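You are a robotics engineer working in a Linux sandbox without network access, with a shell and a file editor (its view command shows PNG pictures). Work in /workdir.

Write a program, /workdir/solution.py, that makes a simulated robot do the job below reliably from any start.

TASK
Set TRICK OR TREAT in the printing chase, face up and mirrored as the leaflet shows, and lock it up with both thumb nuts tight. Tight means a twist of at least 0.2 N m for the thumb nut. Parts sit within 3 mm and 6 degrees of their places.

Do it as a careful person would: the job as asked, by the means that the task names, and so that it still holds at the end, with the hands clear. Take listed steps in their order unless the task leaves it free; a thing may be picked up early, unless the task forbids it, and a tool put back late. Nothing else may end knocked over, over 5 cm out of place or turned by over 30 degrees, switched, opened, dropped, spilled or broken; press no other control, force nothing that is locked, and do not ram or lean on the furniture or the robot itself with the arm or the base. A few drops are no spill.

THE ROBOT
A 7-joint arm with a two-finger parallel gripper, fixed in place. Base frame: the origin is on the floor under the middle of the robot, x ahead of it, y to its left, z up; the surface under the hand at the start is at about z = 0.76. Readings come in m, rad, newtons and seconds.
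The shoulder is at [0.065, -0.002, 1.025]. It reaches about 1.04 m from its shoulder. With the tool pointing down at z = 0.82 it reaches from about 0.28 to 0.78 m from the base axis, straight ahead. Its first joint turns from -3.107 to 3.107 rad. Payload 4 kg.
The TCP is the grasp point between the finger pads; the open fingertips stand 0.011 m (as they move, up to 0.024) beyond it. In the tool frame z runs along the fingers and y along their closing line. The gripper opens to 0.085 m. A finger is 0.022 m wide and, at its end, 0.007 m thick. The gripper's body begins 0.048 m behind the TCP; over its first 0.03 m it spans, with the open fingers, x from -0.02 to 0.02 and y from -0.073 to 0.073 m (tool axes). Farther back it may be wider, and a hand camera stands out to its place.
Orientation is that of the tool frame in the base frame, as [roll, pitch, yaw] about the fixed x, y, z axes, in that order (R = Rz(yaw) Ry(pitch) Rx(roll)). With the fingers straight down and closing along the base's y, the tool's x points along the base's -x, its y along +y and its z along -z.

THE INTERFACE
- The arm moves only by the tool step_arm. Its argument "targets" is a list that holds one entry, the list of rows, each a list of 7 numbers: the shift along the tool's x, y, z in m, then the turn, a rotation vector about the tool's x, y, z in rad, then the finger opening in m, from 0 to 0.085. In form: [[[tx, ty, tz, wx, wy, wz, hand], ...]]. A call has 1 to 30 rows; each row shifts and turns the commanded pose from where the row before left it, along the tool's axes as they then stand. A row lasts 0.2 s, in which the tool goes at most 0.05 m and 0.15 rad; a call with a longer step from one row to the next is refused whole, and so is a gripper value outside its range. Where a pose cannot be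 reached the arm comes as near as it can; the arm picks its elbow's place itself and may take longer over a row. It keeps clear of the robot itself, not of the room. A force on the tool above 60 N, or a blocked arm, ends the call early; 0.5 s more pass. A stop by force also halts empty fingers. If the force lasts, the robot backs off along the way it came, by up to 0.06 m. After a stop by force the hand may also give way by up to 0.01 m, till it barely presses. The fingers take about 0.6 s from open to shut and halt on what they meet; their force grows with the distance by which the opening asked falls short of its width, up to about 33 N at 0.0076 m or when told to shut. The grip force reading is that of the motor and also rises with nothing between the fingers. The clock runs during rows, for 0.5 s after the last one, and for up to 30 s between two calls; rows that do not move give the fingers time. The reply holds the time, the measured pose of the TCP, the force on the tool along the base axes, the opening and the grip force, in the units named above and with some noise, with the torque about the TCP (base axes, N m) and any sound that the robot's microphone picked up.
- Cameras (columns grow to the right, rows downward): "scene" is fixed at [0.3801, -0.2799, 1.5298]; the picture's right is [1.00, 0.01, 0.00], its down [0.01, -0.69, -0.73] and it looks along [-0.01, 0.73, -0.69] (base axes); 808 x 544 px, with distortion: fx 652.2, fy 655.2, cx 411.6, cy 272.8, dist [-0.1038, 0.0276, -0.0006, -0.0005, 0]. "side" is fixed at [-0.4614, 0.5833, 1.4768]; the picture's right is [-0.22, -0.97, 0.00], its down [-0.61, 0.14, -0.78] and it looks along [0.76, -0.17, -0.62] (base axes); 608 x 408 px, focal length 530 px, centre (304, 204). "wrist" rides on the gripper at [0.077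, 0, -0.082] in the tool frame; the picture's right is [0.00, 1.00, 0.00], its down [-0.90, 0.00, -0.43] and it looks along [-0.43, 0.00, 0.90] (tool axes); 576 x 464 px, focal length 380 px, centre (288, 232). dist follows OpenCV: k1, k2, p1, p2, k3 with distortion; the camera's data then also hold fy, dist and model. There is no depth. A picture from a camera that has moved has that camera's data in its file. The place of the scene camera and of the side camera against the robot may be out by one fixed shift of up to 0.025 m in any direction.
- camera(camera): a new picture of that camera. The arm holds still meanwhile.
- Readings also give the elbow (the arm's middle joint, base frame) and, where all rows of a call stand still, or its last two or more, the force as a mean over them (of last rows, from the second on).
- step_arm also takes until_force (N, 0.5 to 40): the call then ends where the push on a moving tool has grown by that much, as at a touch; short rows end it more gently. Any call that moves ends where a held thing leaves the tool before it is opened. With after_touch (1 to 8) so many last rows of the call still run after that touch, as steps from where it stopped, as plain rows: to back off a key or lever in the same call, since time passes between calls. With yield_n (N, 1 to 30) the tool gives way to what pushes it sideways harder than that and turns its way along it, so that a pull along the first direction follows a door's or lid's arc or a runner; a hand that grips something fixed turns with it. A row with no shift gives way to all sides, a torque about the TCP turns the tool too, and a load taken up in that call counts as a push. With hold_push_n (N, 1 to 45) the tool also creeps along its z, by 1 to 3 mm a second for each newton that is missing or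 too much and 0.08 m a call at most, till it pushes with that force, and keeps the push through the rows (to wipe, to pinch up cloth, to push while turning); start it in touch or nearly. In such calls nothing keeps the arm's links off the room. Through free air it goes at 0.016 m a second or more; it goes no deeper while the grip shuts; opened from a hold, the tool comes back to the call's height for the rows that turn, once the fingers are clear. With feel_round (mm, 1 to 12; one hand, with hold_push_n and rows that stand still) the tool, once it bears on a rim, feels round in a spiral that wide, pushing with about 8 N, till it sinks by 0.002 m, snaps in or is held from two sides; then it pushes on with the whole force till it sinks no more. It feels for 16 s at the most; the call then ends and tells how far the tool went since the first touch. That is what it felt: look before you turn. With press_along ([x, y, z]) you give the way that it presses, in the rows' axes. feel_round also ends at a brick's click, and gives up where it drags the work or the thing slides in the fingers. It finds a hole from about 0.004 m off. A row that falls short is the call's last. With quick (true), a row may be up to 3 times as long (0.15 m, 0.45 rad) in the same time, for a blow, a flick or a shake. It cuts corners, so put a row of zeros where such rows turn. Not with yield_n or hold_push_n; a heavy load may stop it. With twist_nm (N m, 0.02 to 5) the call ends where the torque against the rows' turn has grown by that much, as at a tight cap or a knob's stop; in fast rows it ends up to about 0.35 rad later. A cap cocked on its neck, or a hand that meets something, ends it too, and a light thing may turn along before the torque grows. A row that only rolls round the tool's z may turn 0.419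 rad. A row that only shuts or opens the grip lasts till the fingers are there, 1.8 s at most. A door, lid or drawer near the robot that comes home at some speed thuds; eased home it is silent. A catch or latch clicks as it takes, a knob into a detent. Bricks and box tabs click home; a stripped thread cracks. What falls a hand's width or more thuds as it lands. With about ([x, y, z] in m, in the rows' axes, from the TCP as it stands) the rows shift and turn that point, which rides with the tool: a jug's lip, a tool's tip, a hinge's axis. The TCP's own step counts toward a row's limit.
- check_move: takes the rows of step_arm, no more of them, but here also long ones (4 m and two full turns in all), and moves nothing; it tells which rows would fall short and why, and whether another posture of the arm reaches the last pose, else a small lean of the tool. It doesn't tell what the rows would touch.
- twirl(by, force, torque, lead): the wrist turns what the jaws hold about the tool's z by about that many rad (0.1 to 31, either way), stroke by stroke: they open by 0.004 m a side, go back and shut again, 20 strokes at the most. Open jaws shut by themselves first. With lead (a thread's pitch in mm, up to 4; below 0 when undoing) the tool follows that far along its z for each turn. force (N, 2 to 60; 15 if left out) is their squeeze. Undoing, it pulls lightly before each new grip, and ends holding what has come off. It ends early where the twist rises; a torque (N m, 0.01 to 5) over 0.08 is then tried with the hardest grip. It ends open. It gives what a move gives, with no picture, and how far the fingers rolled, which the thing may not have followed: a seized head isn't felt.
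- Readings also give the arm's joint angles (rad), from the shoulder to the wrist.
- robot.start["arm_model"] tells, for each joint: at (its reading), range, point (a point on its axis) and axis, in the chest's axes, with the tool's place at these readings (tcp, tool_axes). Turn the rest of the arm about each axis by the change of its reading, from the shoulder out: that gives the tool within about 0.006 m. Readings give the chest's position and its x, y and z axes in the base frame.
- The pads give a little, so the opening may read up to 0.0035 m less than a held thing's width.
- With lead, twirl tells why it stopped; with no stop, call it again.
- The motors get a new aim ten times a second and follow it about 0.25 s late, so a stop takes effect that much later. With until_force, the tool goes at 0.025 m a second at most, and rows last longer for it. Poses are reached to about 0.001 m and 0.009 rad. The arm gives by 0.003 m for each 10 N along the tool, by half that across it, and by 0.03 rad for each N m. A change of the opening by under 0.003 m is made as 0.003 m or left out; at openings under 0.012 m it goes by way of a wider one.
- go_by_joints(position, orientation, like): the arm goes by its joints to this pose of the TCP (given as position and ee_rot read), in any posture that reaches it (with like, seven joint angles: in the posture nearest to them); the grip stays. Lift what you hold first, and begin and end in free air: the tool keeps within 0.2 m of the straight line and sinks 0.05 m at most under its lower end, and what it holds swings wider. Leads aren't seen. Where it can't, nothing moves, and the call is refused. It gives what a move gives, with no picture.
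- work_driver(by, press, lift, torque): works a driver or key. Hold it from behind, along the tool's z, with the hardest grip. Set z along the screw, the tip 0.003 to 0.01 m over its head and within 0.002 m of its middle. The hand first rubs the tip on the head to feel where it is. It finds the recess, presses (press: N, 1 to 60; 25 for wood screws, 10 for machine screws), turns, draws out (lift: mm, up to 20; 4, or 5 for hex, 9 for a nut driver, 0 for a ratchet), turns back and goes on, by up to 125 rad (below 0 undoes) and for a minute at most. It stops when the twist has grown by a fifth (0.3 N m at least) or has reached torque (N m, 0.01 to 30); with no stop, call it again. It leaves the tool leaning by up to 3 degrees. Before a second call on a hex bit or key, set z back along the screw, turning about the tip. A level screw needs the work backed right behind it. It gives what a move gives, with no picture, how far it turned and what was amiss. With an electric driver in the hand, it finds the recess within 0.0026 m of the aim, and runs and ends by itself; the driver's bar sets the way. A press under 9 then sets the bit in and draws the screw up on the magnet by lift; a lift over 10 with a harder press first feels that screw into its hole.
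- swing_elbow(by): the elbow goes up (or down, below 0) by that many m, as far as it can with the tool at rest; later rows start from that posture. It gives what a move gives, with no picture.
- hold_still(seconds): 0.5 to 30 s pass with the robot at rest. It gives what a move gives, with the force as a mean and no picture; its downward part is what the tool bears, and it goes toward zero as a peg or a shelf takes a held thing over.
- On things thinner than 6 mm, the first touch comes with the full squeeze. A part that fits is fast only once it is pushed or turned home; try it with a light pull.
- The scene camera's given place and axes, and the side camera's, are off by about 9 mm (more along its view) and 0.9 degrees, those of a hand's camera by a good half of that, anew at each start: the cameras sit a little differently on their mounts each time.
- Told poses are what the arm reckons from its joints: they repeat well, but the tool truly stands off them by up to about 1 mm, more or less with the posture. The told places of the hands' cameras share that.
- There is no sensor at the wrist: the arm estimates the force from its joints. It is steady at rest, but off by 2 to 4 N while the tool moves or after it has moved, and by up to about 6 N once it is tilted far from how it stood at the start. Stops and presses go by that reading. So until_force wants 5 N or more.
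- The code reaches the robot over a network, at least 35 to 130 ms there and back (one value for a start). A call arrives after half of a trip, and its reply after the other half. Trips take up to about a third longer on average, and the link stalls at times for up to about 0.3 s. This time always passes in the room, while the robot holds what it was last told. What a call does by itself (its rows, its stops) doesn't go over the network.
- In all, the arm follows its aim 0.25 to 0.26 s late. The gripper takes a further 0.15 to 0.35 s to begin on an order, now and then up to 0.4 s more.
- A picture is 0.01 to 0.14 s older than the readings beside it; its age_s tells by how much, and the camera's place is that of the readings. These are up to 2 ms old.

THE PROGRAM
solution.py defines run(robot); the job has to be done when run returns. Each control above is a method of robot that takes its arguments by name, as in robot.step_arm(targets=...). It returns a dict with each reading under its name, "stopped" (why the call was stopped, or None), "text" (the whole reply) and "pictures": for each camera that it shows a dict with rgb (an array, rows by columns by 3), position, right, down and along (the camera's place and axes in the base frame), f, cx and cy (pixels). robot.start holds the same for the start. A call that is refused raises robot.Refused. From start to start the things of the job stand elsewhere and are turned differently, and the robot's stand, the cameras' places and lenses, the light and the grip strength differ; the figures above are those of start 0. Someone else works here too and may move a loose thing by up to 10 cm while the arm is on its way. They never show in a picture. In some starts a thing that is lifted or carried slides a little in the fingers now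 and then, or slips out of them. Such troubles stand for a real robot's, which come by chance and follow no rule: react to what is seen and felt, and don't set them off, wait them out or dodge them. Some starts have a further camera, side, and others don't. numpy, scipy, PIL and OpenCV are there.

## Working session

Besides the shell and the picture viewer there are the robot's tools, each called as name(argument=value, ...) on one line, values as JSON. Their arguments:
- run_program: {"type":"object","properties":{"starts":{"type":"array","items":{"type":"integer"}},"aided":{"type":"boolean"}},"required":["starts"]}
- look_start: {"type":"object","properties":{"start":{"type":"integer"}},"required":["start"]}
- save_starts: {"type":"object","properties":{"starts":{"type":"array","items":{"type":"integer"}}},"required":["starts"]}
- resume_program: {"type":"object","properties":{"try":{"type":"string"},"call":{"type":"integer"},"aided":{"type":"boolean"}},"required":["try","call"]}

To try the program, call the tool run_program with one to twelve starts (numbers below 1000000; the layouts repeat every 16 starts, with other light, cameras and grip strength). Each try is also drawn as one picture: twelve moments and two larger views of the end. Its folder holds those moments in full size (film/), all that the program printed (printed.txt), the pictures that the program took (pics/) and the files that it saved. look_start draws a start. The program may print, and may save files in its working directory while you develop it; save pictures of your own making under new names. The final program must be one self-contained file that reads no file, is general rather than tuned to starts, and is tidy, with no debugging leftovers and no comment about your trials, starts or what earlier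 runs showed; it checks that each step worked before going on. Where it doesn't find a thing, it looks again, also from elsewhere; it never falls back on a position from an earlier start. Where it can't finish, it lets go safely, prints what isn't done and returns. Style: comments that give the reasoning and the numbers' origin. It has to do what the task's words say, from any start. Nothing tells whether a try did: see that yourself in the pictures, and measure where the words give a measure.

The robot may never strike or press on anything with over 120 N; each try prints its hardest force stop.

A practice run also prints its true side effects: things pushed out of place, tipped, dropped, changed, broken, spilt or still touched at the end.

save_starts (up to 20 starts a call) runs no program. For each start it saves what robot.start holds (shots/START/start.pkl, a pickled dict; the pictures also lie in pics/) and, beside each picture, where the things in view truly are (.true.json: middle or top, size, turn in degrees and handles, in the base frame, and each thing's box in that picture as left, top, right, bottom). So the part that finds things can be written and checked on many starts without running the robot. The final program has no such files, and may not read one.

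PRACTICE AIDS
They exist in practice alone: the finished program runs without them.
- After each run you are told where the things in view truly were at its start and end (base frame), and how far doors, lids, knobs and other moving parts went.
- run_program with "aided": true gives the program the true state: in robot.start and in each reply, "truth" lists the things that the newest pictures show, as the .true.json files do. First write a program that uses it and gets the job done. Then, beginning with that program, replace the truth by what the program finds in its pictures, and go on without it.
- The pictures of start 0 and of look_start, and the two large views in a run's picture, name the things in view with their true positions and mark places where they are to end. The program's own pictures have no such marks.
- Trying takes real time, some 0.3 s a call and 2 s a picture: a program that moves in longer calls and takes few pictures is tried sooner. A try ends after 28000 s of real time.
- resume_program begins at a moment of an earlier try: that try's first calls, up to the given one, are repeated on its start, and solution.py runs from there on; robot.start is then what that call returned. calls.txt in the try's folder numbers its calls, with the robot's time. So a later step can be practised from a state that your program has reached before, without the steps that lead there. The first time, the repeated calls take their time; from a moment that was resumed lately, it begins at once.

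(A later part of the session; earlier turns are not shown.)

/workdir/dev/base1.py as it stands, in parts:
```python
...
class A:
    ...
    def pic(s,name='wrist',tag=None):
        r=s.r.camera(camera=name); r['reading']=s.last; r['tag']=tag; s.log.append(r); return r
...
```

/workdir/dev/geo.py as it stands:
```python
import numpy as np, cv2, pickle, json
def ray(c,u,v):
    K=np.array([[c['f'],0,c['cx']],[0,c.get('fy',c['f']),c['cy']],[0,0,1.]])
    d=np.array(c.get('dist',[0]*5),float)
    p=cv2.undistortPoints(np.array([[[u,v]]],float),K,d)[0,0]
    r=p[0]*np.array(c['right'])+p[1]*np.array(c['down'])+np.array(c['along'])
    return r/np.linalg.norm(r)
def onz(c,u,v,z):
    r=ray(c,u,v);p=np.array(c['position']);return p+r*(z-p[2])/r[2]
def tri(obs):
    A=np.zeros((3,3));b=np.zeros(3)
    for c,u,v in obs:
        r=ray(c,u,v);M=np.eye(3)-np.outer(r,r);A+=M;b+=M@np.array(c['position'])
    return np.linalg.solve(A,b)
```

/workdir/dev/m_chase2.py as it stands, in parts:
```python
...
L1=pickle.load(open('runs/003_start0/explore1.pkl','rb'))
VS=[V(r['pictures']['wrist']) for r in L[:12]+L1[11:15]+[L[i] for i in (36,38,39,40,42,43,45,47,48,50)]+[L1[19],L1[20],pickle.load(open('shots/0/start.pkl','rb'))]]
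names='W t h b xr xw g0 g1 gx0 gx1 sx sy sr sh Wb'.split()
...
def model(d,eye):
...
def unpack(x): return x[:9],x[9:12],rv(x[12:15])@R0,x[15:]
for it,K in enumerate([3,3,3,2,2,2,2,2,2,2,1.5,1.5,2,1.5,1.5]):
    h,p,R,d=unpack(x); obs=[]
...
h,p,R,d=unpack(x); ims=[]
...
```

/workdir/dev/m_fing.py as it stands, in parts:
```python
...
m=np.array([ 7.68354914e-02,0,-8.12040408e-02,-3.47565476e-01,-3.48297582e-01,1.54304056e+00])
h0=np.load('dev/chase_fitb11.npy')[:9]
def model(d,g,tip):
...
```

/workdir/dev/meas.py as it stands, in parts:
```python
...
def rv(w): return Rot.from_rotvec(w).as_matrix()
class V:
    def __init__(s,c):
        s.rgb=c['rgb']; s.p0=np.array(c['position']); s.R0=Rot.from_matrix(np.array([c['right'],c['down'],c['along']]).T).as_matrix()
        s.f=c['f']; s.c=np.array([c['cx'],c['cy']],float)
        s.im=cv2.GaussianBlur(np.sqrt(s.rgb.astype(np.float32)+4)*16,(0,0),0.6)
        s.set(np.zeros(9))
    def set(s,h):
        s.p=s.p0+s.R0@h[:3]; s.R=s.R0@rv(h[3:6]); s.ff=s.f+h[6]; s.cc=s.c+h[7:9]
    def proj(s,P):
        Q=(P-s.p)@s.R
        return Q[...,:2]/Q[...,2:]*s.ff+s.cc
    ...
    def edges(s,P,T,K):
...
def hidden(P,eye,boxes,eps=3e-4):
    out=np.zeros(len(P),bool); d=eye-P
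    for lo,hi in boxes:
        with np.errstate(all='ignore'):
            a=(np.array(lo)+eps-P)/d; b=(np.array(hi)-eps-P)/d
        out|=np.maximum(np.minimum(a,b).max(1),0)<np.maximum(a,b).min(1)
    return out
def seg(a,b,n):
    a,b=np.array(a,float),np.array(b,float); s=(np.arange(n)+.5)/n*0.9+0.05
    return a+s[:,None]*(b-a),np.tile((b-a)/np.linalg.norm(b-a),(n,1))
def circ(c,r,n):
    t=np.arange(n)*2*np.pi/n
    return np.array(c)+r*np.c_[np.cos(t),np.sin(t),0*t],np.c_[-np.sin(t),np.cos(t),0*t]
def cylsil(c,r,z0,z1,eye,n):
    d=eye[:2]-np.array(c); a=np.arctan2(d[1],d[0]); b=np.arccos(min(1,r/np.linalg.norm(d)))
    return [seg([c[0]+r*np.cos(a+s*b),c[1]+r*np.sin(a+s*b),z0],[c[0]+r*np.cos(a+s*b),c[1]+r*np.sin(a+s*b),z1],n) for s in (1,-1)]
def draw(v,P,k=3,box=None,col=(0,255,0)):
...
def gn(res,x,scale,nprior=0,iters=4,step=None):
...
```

View /workdir/view/a.png

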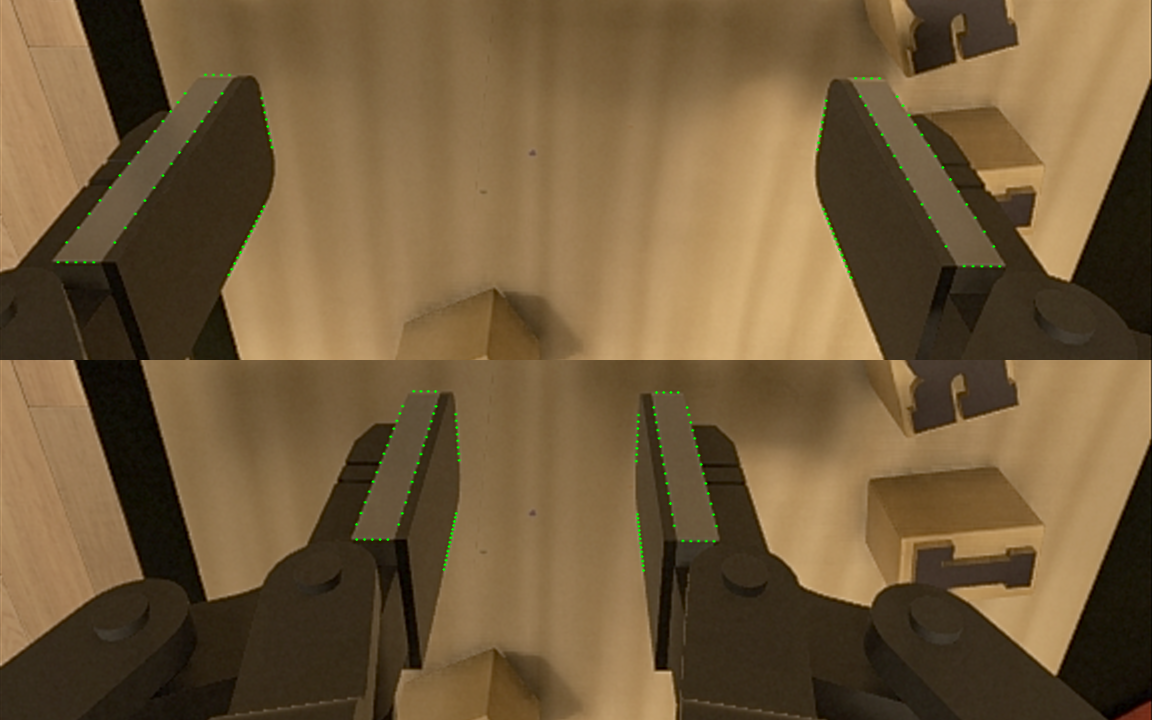

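```bash
cd /workdir; cat > dev/m_told.py <<'E'
import sys; sys.path.insert(0,'dev')
src=open('dev/m_chase2.py').read().split('for it,K in')[0]
exec(src)
x=np.load('dev/chase_fitb11.npy'); h,p,R,d=unpack(x)
pc=np.array([0.07262,0.0045,-0.08372]); Rc=np.array([[ 5.76515955e-03,-9.01693074e-01,-4.32338251e-01],[ 9.99983340e-01,5.32233491e-03,2.23424825e-03],[ 2.86442792e-04,-4.32343929e-01,9.01708736e-01]])
for v,r in zip(VS[:16],L[:12]+L1[11:15]):
    y=h[:6].copy()
    for K in (3,2,1.5):
        v.set(np.r_[y,0,0,0]); eye=(v.p-p)@R; P,Tn,B,ids=model(d,eye); q,n,ok=v.edges(P@R.T+p,Tn@R.T,K); ok&=~hidden(P,eye,B)
        def res(z): v.set(np.r_[z,0,0,0]); return ((v.proj(P@R.T+p)-q)*n).sum(1)[ok]
        y,f=gn(res,y,K/4)
    v.set(np.r_[y,0,0,0]); C=p+R@[0.06,0,0]; Cc=(C-v.p)@v.R; Rt=v.R.copy()
    v.set(h); a=v.p+v.R@Cc-C; ar=Rot.from_matrix(v.R@Rt.T).as_rotvec()
    s=f"{np.median(abs(f)):.2f} cam {np.round(a*1e3,2)} {np.degrees(ar).round(2)}"
    if 'reading' in r:
        Rr=Rot.from_euler('xyz',r['reading']['ee_rot']).as_matrix(); b=r['reading']['position']+Rr@(pc+Rc@Cc)-C; br=Rot.from_matrix(Rr@Rc@Rt.T).as_rotvec()
        s+=f" tcp {np.round(b*1e3,2)} {np.degrees(br).round(2)}"
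    print(s)
E
python3 dev/m_told.py
cat > dev/m_glyph0.py <<'E'
import sys; sys.path.insert(0,'dev')
from meas import *
L,T=pickle.load(open('runs/005_start0/explore3.pkl','rb'))
h=np.load('dev/chase_fitb11.npy')[:9]
rows=[]
for i in range(2,16):
    t=T[i]; R=rv([0,0,np.radians(t['yaw'])]); c=np.array(t['centre']); c[2]=t['foot_top_z'][0]+0.0233
    g=np.mgrid[0.02:-0.02:120j,-0.02:0.02:120j]; P=np.stack([g[1],g[0],0*g[0]],-1)@R.T+c
    col=[]
    for r in L:
        if r['tag']!=i: continue
        v=V(r['pictures']['wrist']); v.set(h); uv=v.proj(P).astype(np.float32)
        col.append(cv2.remap((255*(v.rgb[:,:,::-1]/255.)**0.7).astype(np.uint8),uv[...,0],uv[...,1],cv2.INTER_CUBIC))
    rows.append(np.vstack(col))
cv2.imwrite('view/a.png',np.hstack(rows))
E
python3 dev/m_glyph0.py
```

```text
0.21 cam [-0.13 -0.05  0.  ] [ 0.19 -0.03  0.06] tcp [ 0.46 -0.64 -0.06] [ 0.02 -0.09  0.14]
0.16 cam [-0.06  0.02  0.06] [ 0.14 -0.18  0.03] tcp [-0.04 -0.62  0.07] [-0.12 -0.14  0.07]
0.18 cam [ 0.05 -0.23  0.3 ] [ 0.12 -0.2  -0.04] tcp [ 0.3  -0.74  0.13] [-0.08 -0.23  0.09]
0.21 cam [-0.12 -0.1  -0.2 ] [ 0.16 -0.13  0.04] tcp [ 0.11 -0.32  0.34] [-0.   -0.15  0.09]
0.21 cam [ 0.28  0.07 -0.27] [-0.16 -0.28 -0.  ] tcp [ 0.01 -0.75  0.11] [-0.28 -0.2   0.07]
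0.23 cam [ 0.15 -0.08 -0.  ] [ 0.19 -0.06 -0.04] tcp [-0.28 -0.56  0.17] [0.09 0.04 0.07]
0.30 cam [-0.34  0.13  0.  ] [-0.   -0.2  -0.06] tcp [-0.29 -0.49  0.01] [-0.08 -0.14  0.08]
0.22 cam [-0.22  0.11 -1.01] [ 0.19  0.62 -0.01] tcp [-0.41 -0.2  -0.98] [0.1  0.62 0.07]
0.21 cam [-0.1  -0.04  0.03] [0.43 0.05 0.01] tcp [ 0.08 -0.3  -0.24] [ 0.4  -0.07  0.04]
0.20 cam [-0.57 -0.1   0.16] [ 0.05 -0.18 -0.02] tcp [ 0.11 -0.43 -0.13] [ 0.02 -0.1   0.13]
0.16 cam [-0.13 -0.14  0.3 ] [0.06 0.03 0.04] tcp [-0.16 -0.24  0.35] [0.1  0.04 0.1 ]
0.32 cam [ 0.02  0.2  -0.02] [0.23 0.45 0.12] tcp [-0.09 -0.4   0.07] [0.09 0.38 0.1 ]
0.20 cam [0.16 0.02 0.4 ] [-0.46  0.09 -0.06]
0.17 cam [-0.02  0.    0.23] [-0.15  0.08  0.01]
0.40 cam [ 0.32  0.09 -0.17] [-0.22  0.01 -0.1 ]
0.33 cam [ 0.19 -0.42  0.21] [0.13 0.13 0.04]
```

View /workdir/view/a.png

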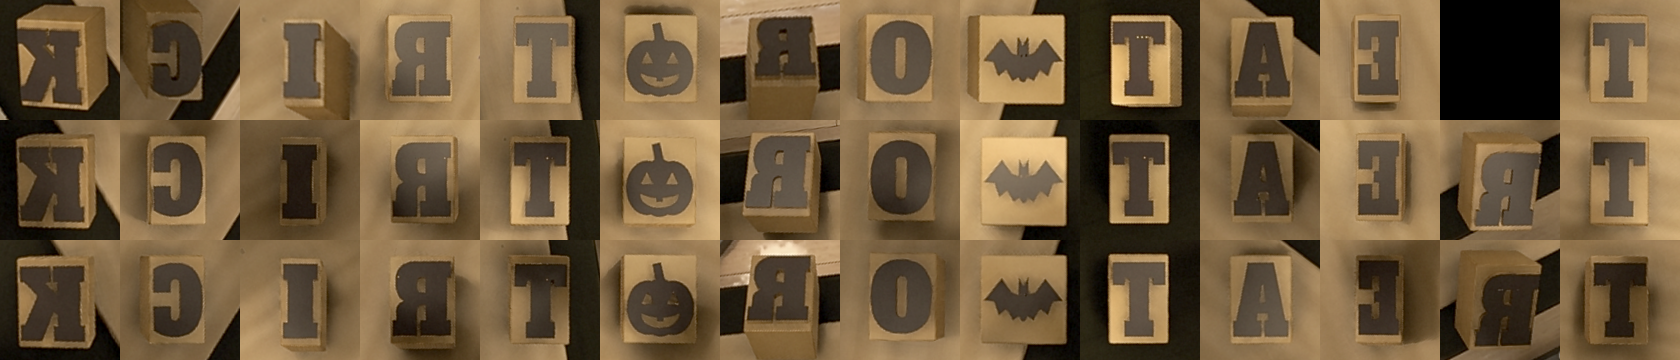

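```bash
cd /workdir; cat > dev/m_glyph.py <<'E'
import sys; sys.path.insert(0,'dev')
from meas import *
L,T=pickle.load(open('runs/005_start0/explore3.pkl','rb'))
h=np.load('dev/chase_fitb11.npy')[:9]
VS=[V(r['pictures']['wrist']) for r in L]
for v in VS: v.set(h)
def box(w,l,hb):
    E=[]
    for s in (1,-1):
        for z in (0,hb): E+=[seg([-w/2,s*l/2,z],[w/2,s*l/2,z],10),seg([s*w/2,-l/2,z],[s*w/2,l/2,z],12)]
        for t in (1,-1): E+=[seg([s*w/2,t*l/2,0],[s*w/2,t*l/2,hb],8)]
    return np.vstack([e[0] for e in E]),np.vstack([e[1] for e in E])
names='K C I R T pumpkin R O bat T A E R T'.split()
out={};vis=[]
for i in range(2,16):
    t=T[i]; R0=rv([0,0,np.radians(t['yaw'])]); c=np.array(t['centre'])
    if t['tilt'] and i!=2: continue
    if i==2: R0=rv(np.array([-1,1,0])/2**.5*np.radians(14))@R0
    c=c-R0[:,2]*0.0115
    vs=[]
    for k,v in enumerate(VS):
        uv=v.proj(c+[0,0,.02]); d=v.p-c
        if 60<uv[0]<516 and 50<uv[1]<260 and np.linalg.norm(d)<0.23 and d[2]/np.linalg.norm(d)>0.75 and k not in (45,48,54,57,60,66,67): vs.append(v)
    x0=x=np.r_[c,0,0,0,t['size'][0],.03,.0213]
    for K in (5,4,3,2,2,1.5):
        obs=[];R=rv(x[3:6])@R0;P,Tn=box(*x[6:])
        for v in vs:
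            q,n,ok=v.edges(P@R.T+x[:3],Tn@R.T,K); ok&=~hidden(P,(v.p-x[:3])@R,[([-x[6]/2,-x[7]/2,0],[x[6]/2,x[7]/2,x[8]])],1e-5); obs.append((q,n,ok))
        def res(z):
            W=box(*z[6:])[0]@(rv(z[3:6])@R0).T+z[:3]
            return np.r_[np.concatenate([((v.proj(W)-q)*n).sum(1)[ok] for v,(q,n,ok) in zip(vs,obs)]),(z[6:]-x0[6:])*(300 if K<3 else 3e4),z[3:5]*(1000 if i!=2 else 1),(z[2]-t['foot_top_z'][0])*(3e4 if i!=2 else 0)]
        x,f=gn(res,x,K/4,6)
    R=rv(x[3:6])@R0
    g=np.mgrid[0.016:-0.016:321j,-0.016:0.016:321j]
    def rect(v,z):
        uv=v.proj(np.stack([g[1],g[0],0*g[0]+z],-1)@R.T+x[:3]).astype(np.float32)
        im=cv2.remap(v.rgb.astype(np.float32),uv[...,0],uv[...,1],cv2.INTER_CUBIC)
        return im
    def ink(im):
        d=im[...,0]-im[...,2]; m=(abs(g[1])<x[6]/2-.0005)&(abs(g[0])<.0145)
        lo,hi=np.percentile(d[m],[15,85]); return np.clip((hi-d)/(hi-lo),0,1)*((abs(g[1])<x[6]/2)&(abs(g[0])<.0145))
    zs=np.arange(.021,.0251,.0002); e=[np.std([ink(rect(v,z)) for v in vs],0).mean() for z in zs]
    print(names[i-2],len(vs),x[:3].round(4),np.degrees(x[3:6]).round(1),(x[6:]*1e3).round(2),np.median(abs(f)).round(2),'ink z',zs[np.argmin(e)].round(4))
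    I=[ink(rect(v,0.0233)) for v in vs]; m=np.mean(I,0)
    out[i]=(names[i-2],m,x,R); vis.append(m)
cv2.imwrite('view/a.png',255-255*np.vstack([np.hstack(vis[:6]),np.hstack(vis[6:12])])[::1,::1])
pickle.dump(out,open('dev/glyphs.pkl','wb'))
E
python3 dev/m_glyph.py
```

```text
K 3 [0.4196 0.5682 0.7643] [ 0.1 -0.1  0.3] [24.02 30.03 20.71] 0.21 ink z 0.022
C 3 [0.1462 0.5446 0.766 ] [ 0.  -0.   0.3] [18.65 29.59 21.85] 0.29 ink z 0.0234
I 4 [0.2324 0.5741 0.766 ] [ 0.  -0.  -0.7] [13.62 29.62 21.4 ] 0.38 ink z 0.0236
R 6 [0.5096 0.3774 0.766 ] [-0.  -0.   0.4] [21.55 29.59 20.54] 0.37 ink z 0.0228
T 6 [0.2922 0.371  0.766 ] [-0.   0.  -0.8] [19.6  29.92 21.1 ] 0.5 ink z 0.0222
pumpkin 5 [0.523 0.224 0.766] [-0.  -0.  -0.8] [24.59 29.39 21.05] 0.34 ink z 0.0228
O 5 [0.2227 0.5118 0.766 ] [ 0.  -0.  -0.6] [22.54 29.66 20.91] 0.36 ink z 0.023
bat 5 [0.4987 0.4702 0.766 ] [ 0.  -0.  -0.5] [28.88 29.79 21.24] 0.22 ink z 0.0224
T 5 [0.0741 0.7585 0.76  ] [0.  0.  0.1] [20.1  30.19 21.75] 0.25 ink z 0.023
A 3 [0.2737 0.6731 0.766 ] [ 0.  -0.   0.7] [20.88 29.78 21.2 ] 0.26 ink z 0.0226
E 6 [0.6064 0.2565 0.766 ] [ 0.  -0.  -0.3] [15.9  29.82 21.23] 0.45 ink z 0.0232
T 6 [0.5563 0.3519 0.766 ] [ 0.  -0.  -0.2] [19.44 29.38 21.19] 0.41 ink z 0.0236[ WARN:0@8.319] global loadsave.cpp:1063 imwrite_ Unsupported depth image for selected encoder is fallbacked to CV_8U.
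```

View /workdir/view/a.png

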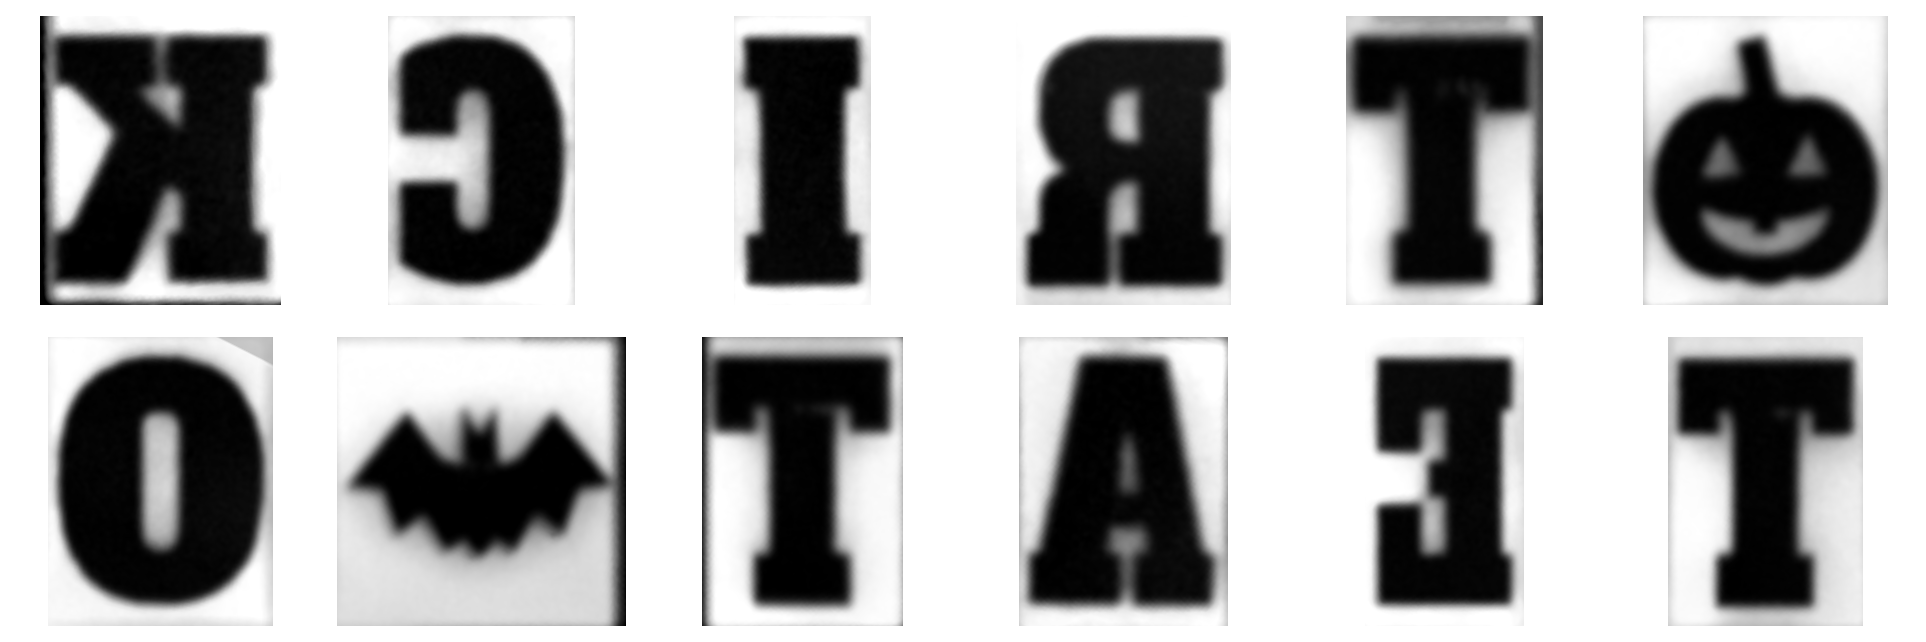

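```bash
cd /workdir; cat > dev/m_glyph2.py <<'E'
import sys; sys.path.insert(0,'dev')
from meas import *
L,T=pickle.load(open('runs/005_start0/explore3.pkl','rb'))
h=np.load('dev/chase_fitb11.npy')[:9]
VS=[V(r['pictures']['wrist']) for r in L]
for v in VS: v.set(h)
G=pickle.load(open('dev/glyphs.pkl','rb'))
g=np.mgrid[0.016:-0.016:321j,-0.016:0.016:321j]
polys={};vis=[]
for i,(name,m,x,R) in G.items():
    if name=='T' and i!=15: continue
    w=T[i]['size'][0]
    inside=(abs(g[1])<w/2-.0004)&(abs(g[0])<.0138); m=(m*inside).astype(np.float32)
    acc=[]
    for k,v in enumerate(VS):
        uv=v.proj(x[:3]+[0,0,.02]); d=v.p-x[:3]
        if not(60<uv[0]<516 and 50<uv[1]<260 and np.linalg.norm(d)<0.23 and d[2]/np.linalg.norm(d)>0.75 and k not in (45,48,54,57,60,66,67)): continue
        uv=v.proj(np.stack([g[1],g[0],0*g[0]+.0233],-1)@R.T+x[:3]).astype(np.float32)
        im=cv2.remap(v.rgb.astype(np.float32),uv[...,0],uv[...,1],cv2.INTER_CUBIC); Y=im@np.array([.299,.587,.114],np.float32)
        k5=np.ones((7,7),np.uint8)
        mi=cv2.erode((m>.5).astype(np.uint8),k5).astype(np.float32); mo=cv2.erode(((m<.5)&(abs(g[1])<w/2)&(abs(g[0])<.0148)).astype(np.uint8),k5).astype(np.float32)
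        B=lambda a:cv2.GaussianBlur(a,(0,0),14)
        li=B(Y*mi)/(B(mi)+1e-6); lo=B(Y*mo)/(B(mo)+1e-6); c=np.median((lo-li)[inside])
        a=(np.clip((lo-Y)/np.maximum(lo-li,5),0,1)*inside).astype(np.float32)
        _,W=cv2.findTransformECC(m,a,np.eye(2,3,dtype=np.float32),cv2.MOTION_EUCLIDEAN,(3,50,1e-5),None,5)
        acc.append((c**2,cv2.warpAffine(a,W,(321,321),flags=cv2.INTER_LINEAR|cv2.WARP_INVERSE_MAP)))
    a=sum(c*a for c,a in acc)/sum(c for c,a in acc); a=(0.65*a+0.35*m).astype(np.float32)
    def largest(a):
        n,lab,st,_=cv2.connectedComponentsWithStats((a>.55).astype(np.uint8)); return lab==1+np.argmax(st[1:,4])
    # level the glyph and centre it
    best=None
    for ang in np.arange(-1.5,1.51,.1):
        b=cv2.warpAffine(a,cv2.getRotationMatrix2D((160,160),ang,1),(321,321))
        if name in('T','I','O','A','bat','pumpkin'):
            bb=largest(b); xs=np.where(bb.any(0))[0]; sc=max(-(np.abs(np.roll(b,s,1)-np.roll(b,s,1)[:,::-1]))[60:].sum() for s in range(-8,9))
        else: sc=(np.diff(b.sum(1))**2).sum()+(np.diff(b.sum(0))**2).sum()
        if best is None or sc>best[0]: best=(sc,ang,b)
    b=best[2]; bb=largest(b); xs=np.where(bb.sum(0)>3)[0]; ys=np.where(bb.sum(1)>3)[0]
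    dx,dy=160-(xs[0]+xs[-1])/2,160-(ys[0]+ys[-1])/2
    b=cv2.warpAffine(b,np.array([[1,0,dx],[0,1,dy]]),(321,321))
    if name in('T','I','O','A','bat'): b=(b+b[:,::-1])/2
    if name in('I','O','C'): b=(b+b[::-1])/2
    up=cv2.resize(b,None,fx=3,fy=3,interpolation=cv2.INTER_CUBIC)
    cs,_=cv2.findContours(largest(up).astype(np.uint8),cv2.RETR_CCOMP,cv2.CHAIN_APPROX_NONE)
    P=[]
    for c in cs:
        if cv2.contourArea(c)<900: continue
        p=cv2.approxPolyDP(c,5.5,True)[:,0].astype(float); P.append(np.c_[(p[:,0]-481)/30,(481-p[:,1])/30].round(1))
    polys[name]=P; print(name,round(best[1],1),'shift',dx/10,dy/10,'size',(xs[-1]-xs[0])/10,(ys[-1]-ys[0])/10,[len(p) for p in P])
    im=cv2.cvtColor((255-200*np.clip(b,0,1)).astype(np.uint8),cv2.COLOR_GRAY2BGR)
    for p in P: cv2.polylines(im,[np.int32(np.c_[p[:,0]*10+160,160-p[:,1]*10])],True,(0,0,255),1)
    vis.append(im)
cv2.imwrite('view/a.png',np.vstack([np.hstack(vis[:5]),np.hstack(vis[5:10])]))
pickle.dump(polys,open('dev/polys.pkl','wb'))
L1=pickle.load(open('runs/003_start0/explore1.pkl','rb'))
V1=[V(r['pictures']['wrist']) for r in L1]
for v in V1: v.set(h)
nut=np.array([[0.378,0.261,0.78]])
def crop(v,P,half,k):
    uv=v.proj(np.array(P)); return draw(v,np.array([[9,9,9.]]),k,(uv[0]-half,uv[1]-half,2*half,2*half))
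cv2.imwrite('view/b.png',np.vstack([np.hstack([crop(v,nut[0],55,3.6) for v in (V1[18],VS[30],VS[31],VS[32])]),np.hstack([crop(v,[0.09,0.70,0.775],132,1.5) for v in (VS[63],VS[64],V1[16],VS[66])])]))
E
python3 dev/m_glyph2.py
```

```text
K 0.0 shift 0.4 -0.05 size 22.4 27.3 [31, 8, 10]
C 0.0 shift 0.0 0.05 size 16.6 24.9 [34]
I -0.7 shift -0.05 -0.05 size 11.7 24.9 [16]
R 0.0 shift -0.15 -0.25 size 19.7 25.1 [28, 9, 9]
pumpkin -0.4 shift 0.1 -0.1 size 22.6 24.8 [34, 19, 13]
O 0.1 shift -0.1 0.15 size 20.6 24.9 [26, 12]
bat -0.2 shift -0.35 -0.1 size 27.3 27.2 [34]
A 0.7 shift 0.15 0.1 size 18.5 25.0 [18, 8, 7]
E 0.0 shift 0.0 0.0 size 13.6 24.8 [32]
T 0.1 shift 0.0 -0.15 size 17.6 24.9 [22]
```

View /workdir/view/a.png

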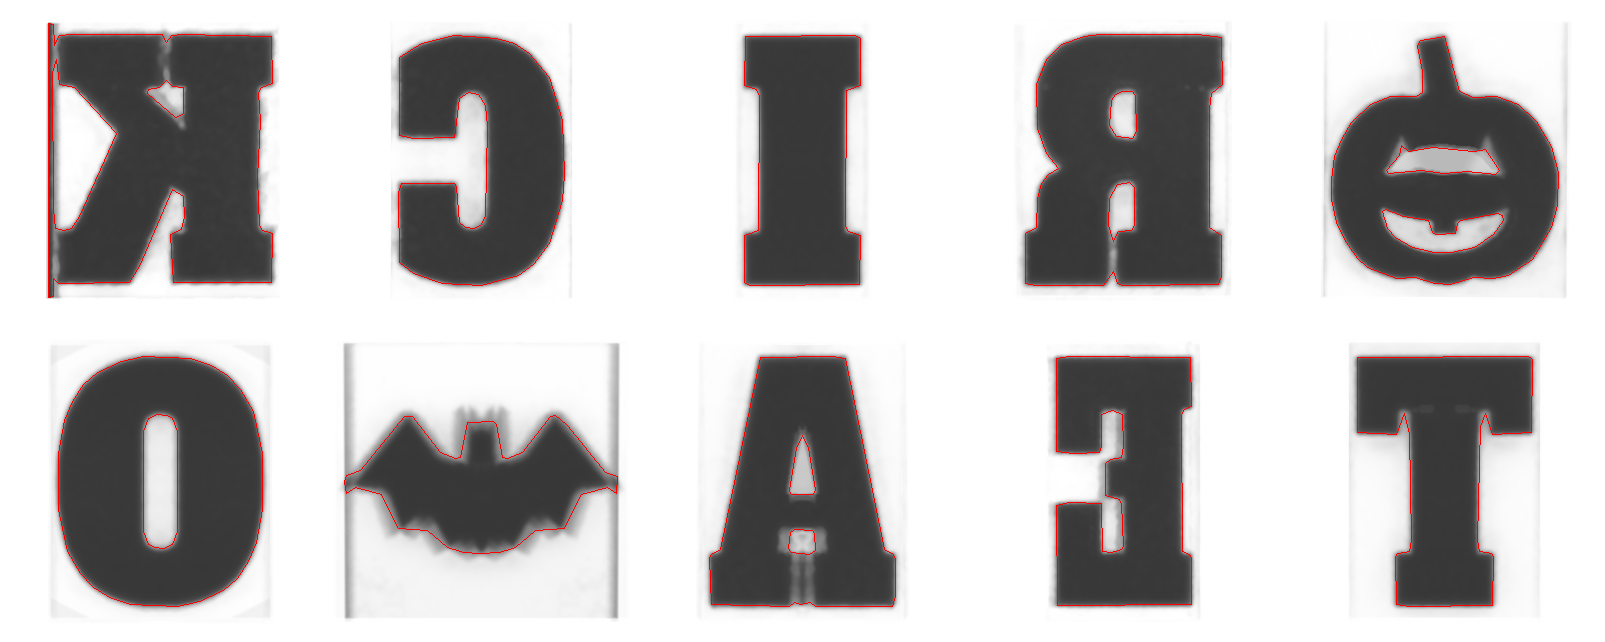

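View /workdir/view/b.png

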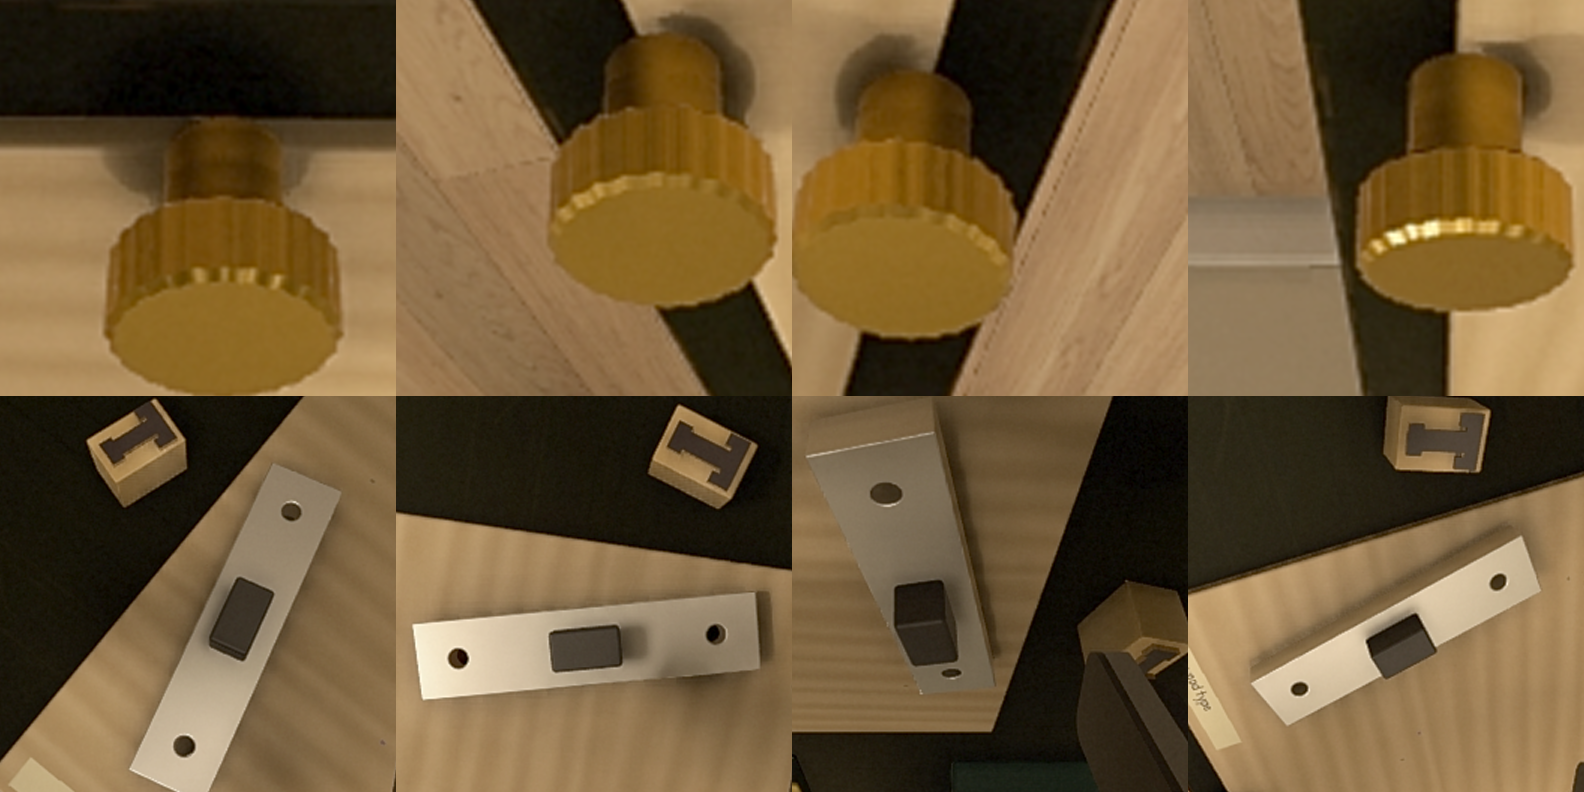

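```bash
cd /workdir; cat > dev/m_parts.py <<'E'
import sys; sys.path.insert(0,'dev')
from meas import *
from geo import tri
L,T=pickle.load(open('runs/005_start0/explore3.pkl','rb'))
h=np.load('dev/chase_fitb11.npy')[:9]
VS=[V(r['pictures']['wrist']) for r in L]
V1=[V(r['pictures']['wrist']) for r in pickle.load(open('runs/003_start0/explore1.pkl','rb'))]
for v in VS+V1: v.set(h)
def box(w,l,z0,z1,n=12):
    E=[]
    for s in (1,-1):
        for z in (z0,z1): E+=[seg([-w/2,s*l/2,z],[w/2,s*l/2,z],n),seg([s*w/2,-l/2,z],[s*w/2,l/2,z],n)]
        for t in (1,-1): E+=[seg([s*w/2,t*l/2,z0],[s*w/2,t*l/2,z1],5)]
    return E
def fit(vs,model,x0,Ks,name):
    x=np.array(x0,float); x0=x.copy()
    for K in Ks:
        obs=[]
        for v in vs:
            R=rv([0,0,x[3]]); eye=(v.p-x[:3])@R; P,Tn,hid=model(x[4:],eye); q,n,ok=v.edges(P@R.T+x[:3],Tn@R.T,K); obs.append((q,n,ok&~hid))
        def res(z):
            R=rv([0,0,z[3]])
            return np.r_[np.concatenate([((v.proj(model(z[4:],(v.p-z[:3])@R)[0]@R.T+z[:3])-q)*n).sum(1)[ok] for v,(q,n,ok) in zip(vs,obs)]),(z[4:]-x0[4:])*(200 if K<5 else 3e4),(z[2]-x0[2])*1e5,(z[3]-x0[3])*.1]
        x,f=gn(res,x,K/4,len(x)-2,2)
    print(name,x[:4].round(4),(x[4:]*1e3).round(2),np.median(abs(f)).round(2)); R=rv([0,0,x[3]]); ims=[]
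    for v in vs[:4]:
        P,_,hid=model(x[4:],(v.p-x[:3])@R); ims.append(cv2.resize(draw(v,P[~hid]@R.T+x[:3],k=400/(2*np.abs(v.proj(P@R.T+x[:3])-v.proj(P@R.T+x[:3]).mean(0)).max()+20)),(400,400)))
    return np.hstack(ims)
def cat(E): return np.vstack([e[0] for e in E]),np.vstack([e[1] for e in E])
def lock(d,eye):
    w,l,t,kw,kl,kh,hy,hr=d; P,Tn=cat(box(w,l,0,t)+box(kw,kl,t,t+kh,6)+[circ([0,s*hy,t],hr,14) for s in (1,-1)])
    return P,Tn,hidden(P,eye,[([-w/2,-l/2,0],[w/2,l/2,t]),([-kw/2,-kl/2,t],[kw/2,kl/2,t+kh])],1e-5)
def nut(d,eye):
    r0,r1,z1,z2,r2=d; P,Tn=cat([circ([0,0,0],r0,20),circ([0,0,z1],r1,30),circ([0,0,z2],r2,30)]+cylsil([0,0],r0,0,z1,eye,8)+cylsil([0,0],r1,z1,z2-.001,eye,8))
    hid=np.zeros(len(P),bool)
    for t in np.linspace(.002,.2,100):
        Q=P+(eye-P)*t; r=np.hypot(Q[:,0],Q[:,1]); hid|=((r<r0-2e-4)&(Q[:,2]<z1))|((r<r1-2e-4)&(Q[:,2]>z1)&(Q[:,2]<z2-1e-4))
    return P,Tn,hid
def bar(d,eye):
    w,l,t=d; P,Tn=cat(box(w,l,0,t)); return P,Tn,hidden(P,eye,[([-w/2,-l/2,0],[w/2,l/2,t])],1e-5)
def back(v,uv,z):
    r=v.R@np.r_[(np.array(uv)-v.cc)/v.ff,1]; return v.p+r*(z-v.p[2])/r[2]
def fromcrop(v,P,half,k,px,z): return back(v,v.proj(np.array(P))-half+np.array(px)/k,z)
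a=fromcrop(VS[64],[0.09,0.70,0.775],132,1.5,(458-396,658-396),.776); b=fromcrop(VS[64],[0.09,0.70,0.775],132,1.5,(716-396,634-396),.776)
print(np.linalg.norm(a-b)); c=(a+b)/2
A=fit([VS[63],VS[64],V1[16],VS[66],VS[65],VS[67]],lock,[c[0],c[1],.766,np.arctan2(*(b-a)[1::-1])+np.pi/2,.026,.123,.01,.014,.023,.014,.0465,.0036],(7,6,5,4,3,2,2,1.5),'lock')
c=fromcrop(VS[32],[0.378,0.261,0.78],55,3.6,(1466-1188,265),.79)
B=fit([V1[18],VS[30],VS[31],VS[32],VS[27],VS[28],VS[29]],nut,[c[0],c[1],.766,0,.006,.012,.014,.024,.011],(12,9,7,5,4,3,2,2,1.5),'nut')
C=fit([VS[12],VS[13],VS[14],VS[19],VS[16],VS[20]],bar,[.571,.183,.766,np.radians(46),.099,.016,.015],(5,4,3,2,2,1.5),'bar')
cv2.imwrite('view/a.png',np.vstack([A,B,C]))
E
python3 dev/m_parts.py
```

```text
0.09323427351476907
lock [0.1031 0.6867 0.766  2.5913] [ 27.48 121.81  11.48  13.39  23.4   14.06  46.2    3.45] 0.32
nut [0.3826 0.27   0.766  0.11  ] [ 7.11 11.92 15.14 25.85 11.78] 0.43
bar [0.5709 0.1832 0.766  0.8054] [98.18 15.43 15.41] 0.29
```

View /workdir/view/a.png

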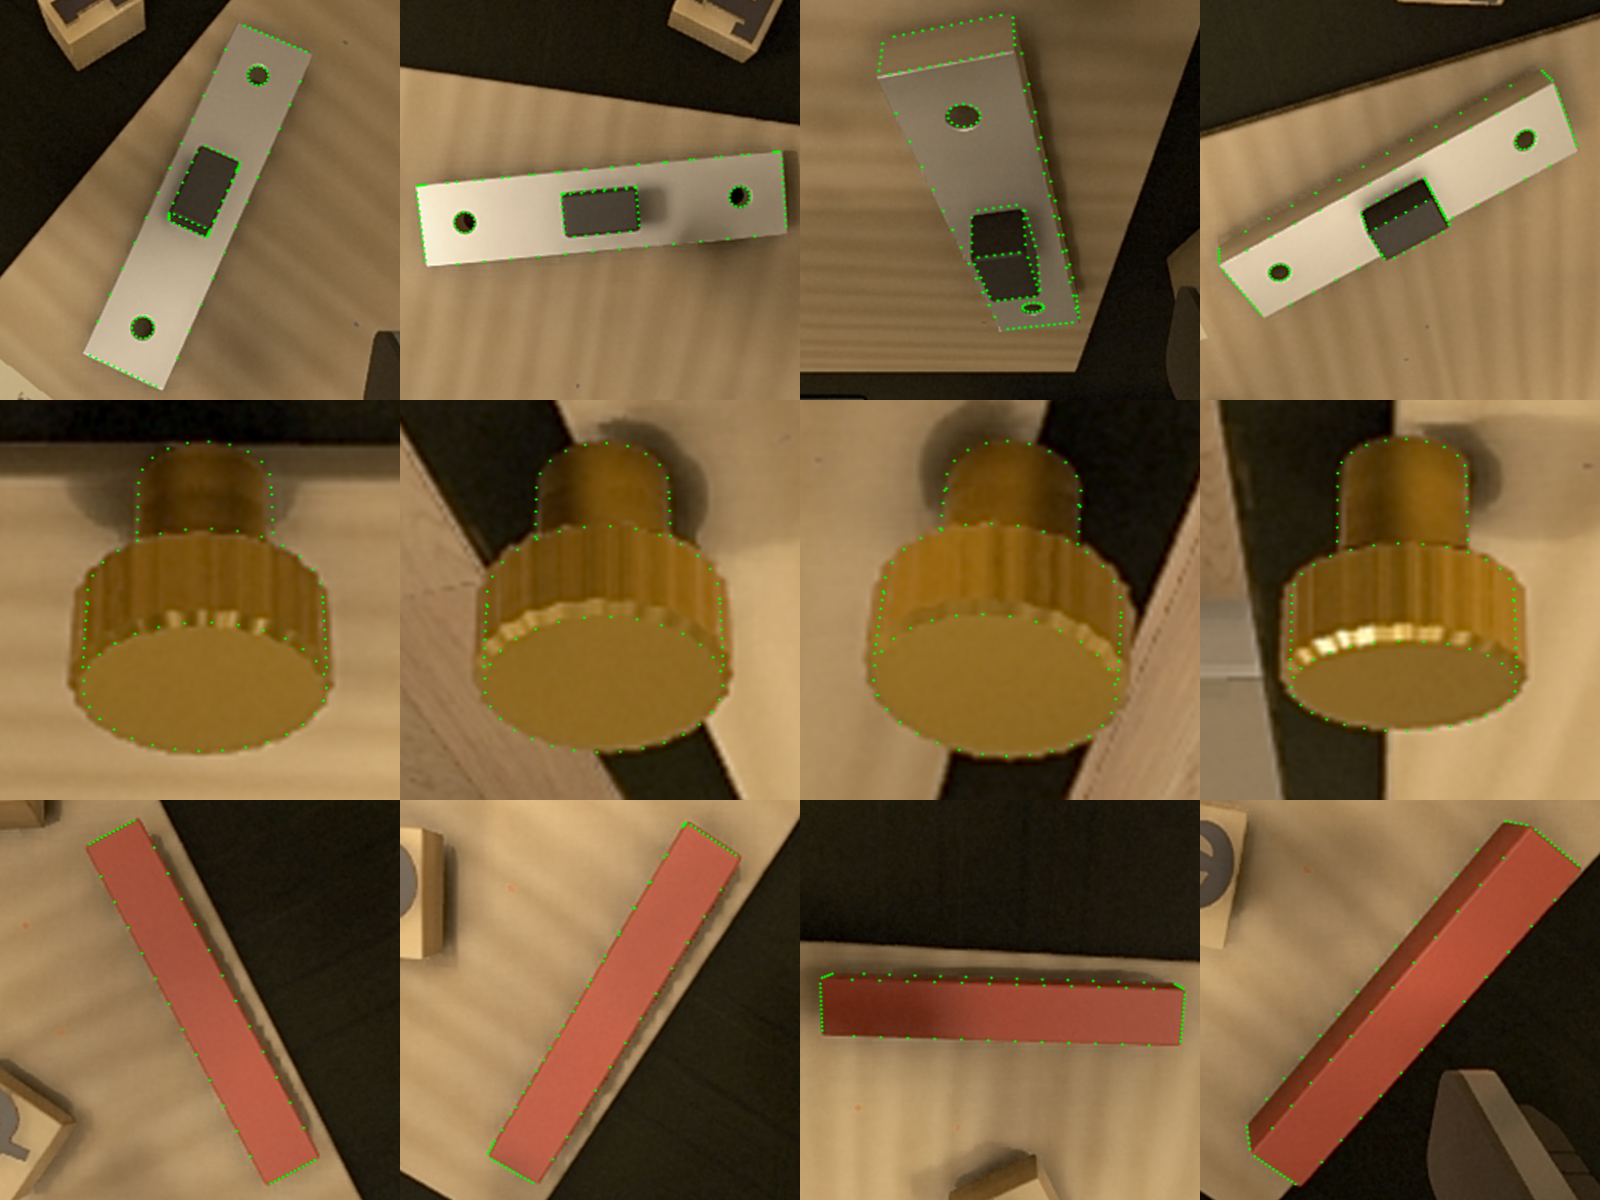

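```bash
mkdir -p /workdir/src; cd /workdir; cat > src/a_head.py <<'E'
"""Set TRICK OR TREAT in the chase and lock it up.

The leaflet's order is followed: spacing bars, three rows of type, lock bar, thumb nuts.

How it works
  * The wrist camera is calibrated on the fingers, then surveys the bench. Stereo gives a cloud
    of obstacles, and the parts are found by fitting their known shapes to the pictures.
  * A part that can't go straight to its place (tipped over, far out, hemmed in) is first
    carried to a clear spot on the board, and turned upright there.
  * Above its place, the held part and the chase are measured in one picture, so that errors of
    the camera and the arm cancel, and so does any sliding in the fingers.
  * Each placing is checked in a new picture, and the whole forme before it is locked.

Lengths are in metres and angles in radians. A pose is a 4 x 4 matrix in the base frame. Sizes of
the parts and of the hand were measured in close wrist and scene pictures.
"""
import itertools

import cv2
import numpy as np
from scipy import ndimage, sparse
from scipy.spatial import cKDTree
from scipy.spatial.transform import Rotation

MM = 1e-3
DEG = np.pi / 180
X, Y, Z = np.eye(3)


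# ---------------------------------------------------------------------------------- geometry

def pose(rotation=None, position=None):
    out = np.eye(4)
    if rotation is not None:
        out[:3, :3] = rotation
    if position is not None:
        out[:3, 3] = position
    return out


def turn(vector):
    """Rotation matrix (or matrices) of a rotation vector."""
    return Rotation.from_rotvec(vector).as_matrix()


def turn_between(a, b):
    """Rotation vector, in the base's axes, that takes pose a's orientation to b's."""
    return Rotation.from_matrix(b[:3, :3] @ a[:3, :3].T).as_rotvec()


def inverse(t):
    return pose(t[:3, :3].T, -t[:3, :3].T @ t[:3, 3])


def apply(t, points):
    return np.asarray(points) @ t[:3, :3].T + t[:3, 3]


def shifted(t, by):
    return pose(t[:3, :3], t[:3, 3] + by)


def nudged(t, step):
    """Pose t shifted by step[:3] and turned about its own origin by step[3:]."""
    return pose(turn(step[3:]) @ t[:3, :3], t[:3, 3] + step[:3])


def unit(v):
    v = np.asarray(v, float)
    return v / (np.linalg.norm(v, axis=-1, keepdims=True) + 1e-12)


def norm(v):
    return np.linalg.norm(v, axis=-1)


def angle(a, b):
    return np.arccos(np.clip(np.sum(unit(a) * unit(b), axis=-1), -1, 1))


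def swing_onto(a, b):
    """The smallest rotation that takes direction a to direction b."""
    axis = np.cross(a, b)
    if norm(axis) < 1e-9:
        axis = np.cross(a, X if abs(a[0]) < 0.9 else Y)
    return turn(unit(axis) * angle(a, b))


def grid(*axes):
    return np.stack(np.meshgrid(*axes, indexing="ij"), -1).reshape(-1, len(axes))


def span(low, high, step):
    """Evenly spaced values from low to high, about a step apart."""
    return np.linspace(low, high, int(round((high - low) / step)) + 1)


E
cat > dev/t_scene.py <<'E'
exec(open('src/a_head.py').read())
import pickle,glob,json
def guesses(pic,z):
    cell=0.004; ax=span(-1,1,cell); P=np.c_[grid(ax,ax),np.full(len(ax)**2,z)]
    Q=(P-pic['position'])@np.array([pic['right'],pic['down'],pic['along']]).T
    u=Q[:,:2]/np.maximum(Q[:,2:],1e-3); r2=(u**2).sum(1,keepdims=True); k=pic.get('dist',np.zeros(5))
    uv=u*(1+k[0]*r2+k[1]*r2**2)*[pic['f'],pic.get('fy',pic['f'])]+[pic['cx'],pic['cy']]
    uv[(r2[:,0]>1)]=-9
    top=cv2.remap(pic['rgb'].astype(np.float32),uv.reshape(len(ax),len(ax),2).astype(np.float32),None,cv2.INTER_LINEAR)
    warm=(top[...,0]-top[...,2]); light=top.mean(2)
    d=norm(grid(*[span(-.108,.108,cell)]*2)).reshape(55,55)
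    def mean(im,m): return cv2.filter2D(im,-1,(m/m.sum()).astype(np.float32))
    inner,ring=d<0.06,(d>0.09)&(d<0.108)
    li,lr=mean(light,inner),mean(light,ring)
    spread=np.sqrt(np.maximum(mean(light**2,inner)-li**2,0))
    score=(mean(warm,ring)-2*mean(warm,inner))/(lr+20)-spread/(li+10)
    score+=np.minimum(li/(lr+10),0.45)
    R=norm(P[:,:2]).reshape(score.shape); score[(R<0.3)|(R>0.9)]=-9
    pk=np.argwhere(score==ndimage.maximum_filter(score,31)); s=score[tuple(pk.T)]; o=np.argsort(-s)[:3]
    return [(ax[pk[i]].round(3).tolist(),round(float(s[i]),2)) for i in o]
for f in sorted(glob.glob('shots/*/start.pkl'),key=lambda f:int(f.split('/')[1])):
    d=pickle.load(open(f,'rb')); t=json.load(open(f.replace('start.pkl','pics/000_scene.true.json')))['things']
    print(f.split('/')[1],list(d['pictures']),np.mean([x['centre'][:2] for x in t],0).round(2),guesses(d['pictures']['scene'],0.78))
E
```

```text
(no output)
```

save_starts(starts=[16,19,22,23,25,36,42,46,1001,20002,300013])

```text
shots/16: start.pkl, pics/000_scene.true.json, pics/000_wrist.true.json, pics/000_side.true.json
shots/19: start.pkl, pics/000_scene.true.json, pics/000_wrist.true.json, pics/000_side.true.json
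shots/22: start.pkl, pics/000_scene.true.json, pics/000_wrist.true.json, pics/000_side.true.json
shots/23: start.pkl, pics/000_scene.true.json, pics/000_wrist.true.json, pics/000_side.true.json
shots/25: start.pkl, pics/000_scene.true.json, pics/000_wrist.true.json, pics/000_side.true.json
shots/36: start.pkl, pics/000_scene.true.json, pics/000_wrist.true.json, pics/000_side.true.json
shots/42: start.pkl, pics/000_scene.true.json, pics/000_wrist.true.json, pics/000_side.true.json
shots/46: start.pkl, pics/000_scene.true.json, pics/000_wrist.true.json, pics/000_side.true.json
shots/1001: start.pkl, pics/000_scene.true.json, pics/000_wrist.true.json, pics/000_side.true.json
shots/20002: start.pkl, pics/000_scene.true.json, pics/000_wrist.true.json, pics/000_side.true.json
shots/300013: start.pkl, pics/000_scene.true.json, pics/000_wrist.true.json, pics/000_side.true.json
```

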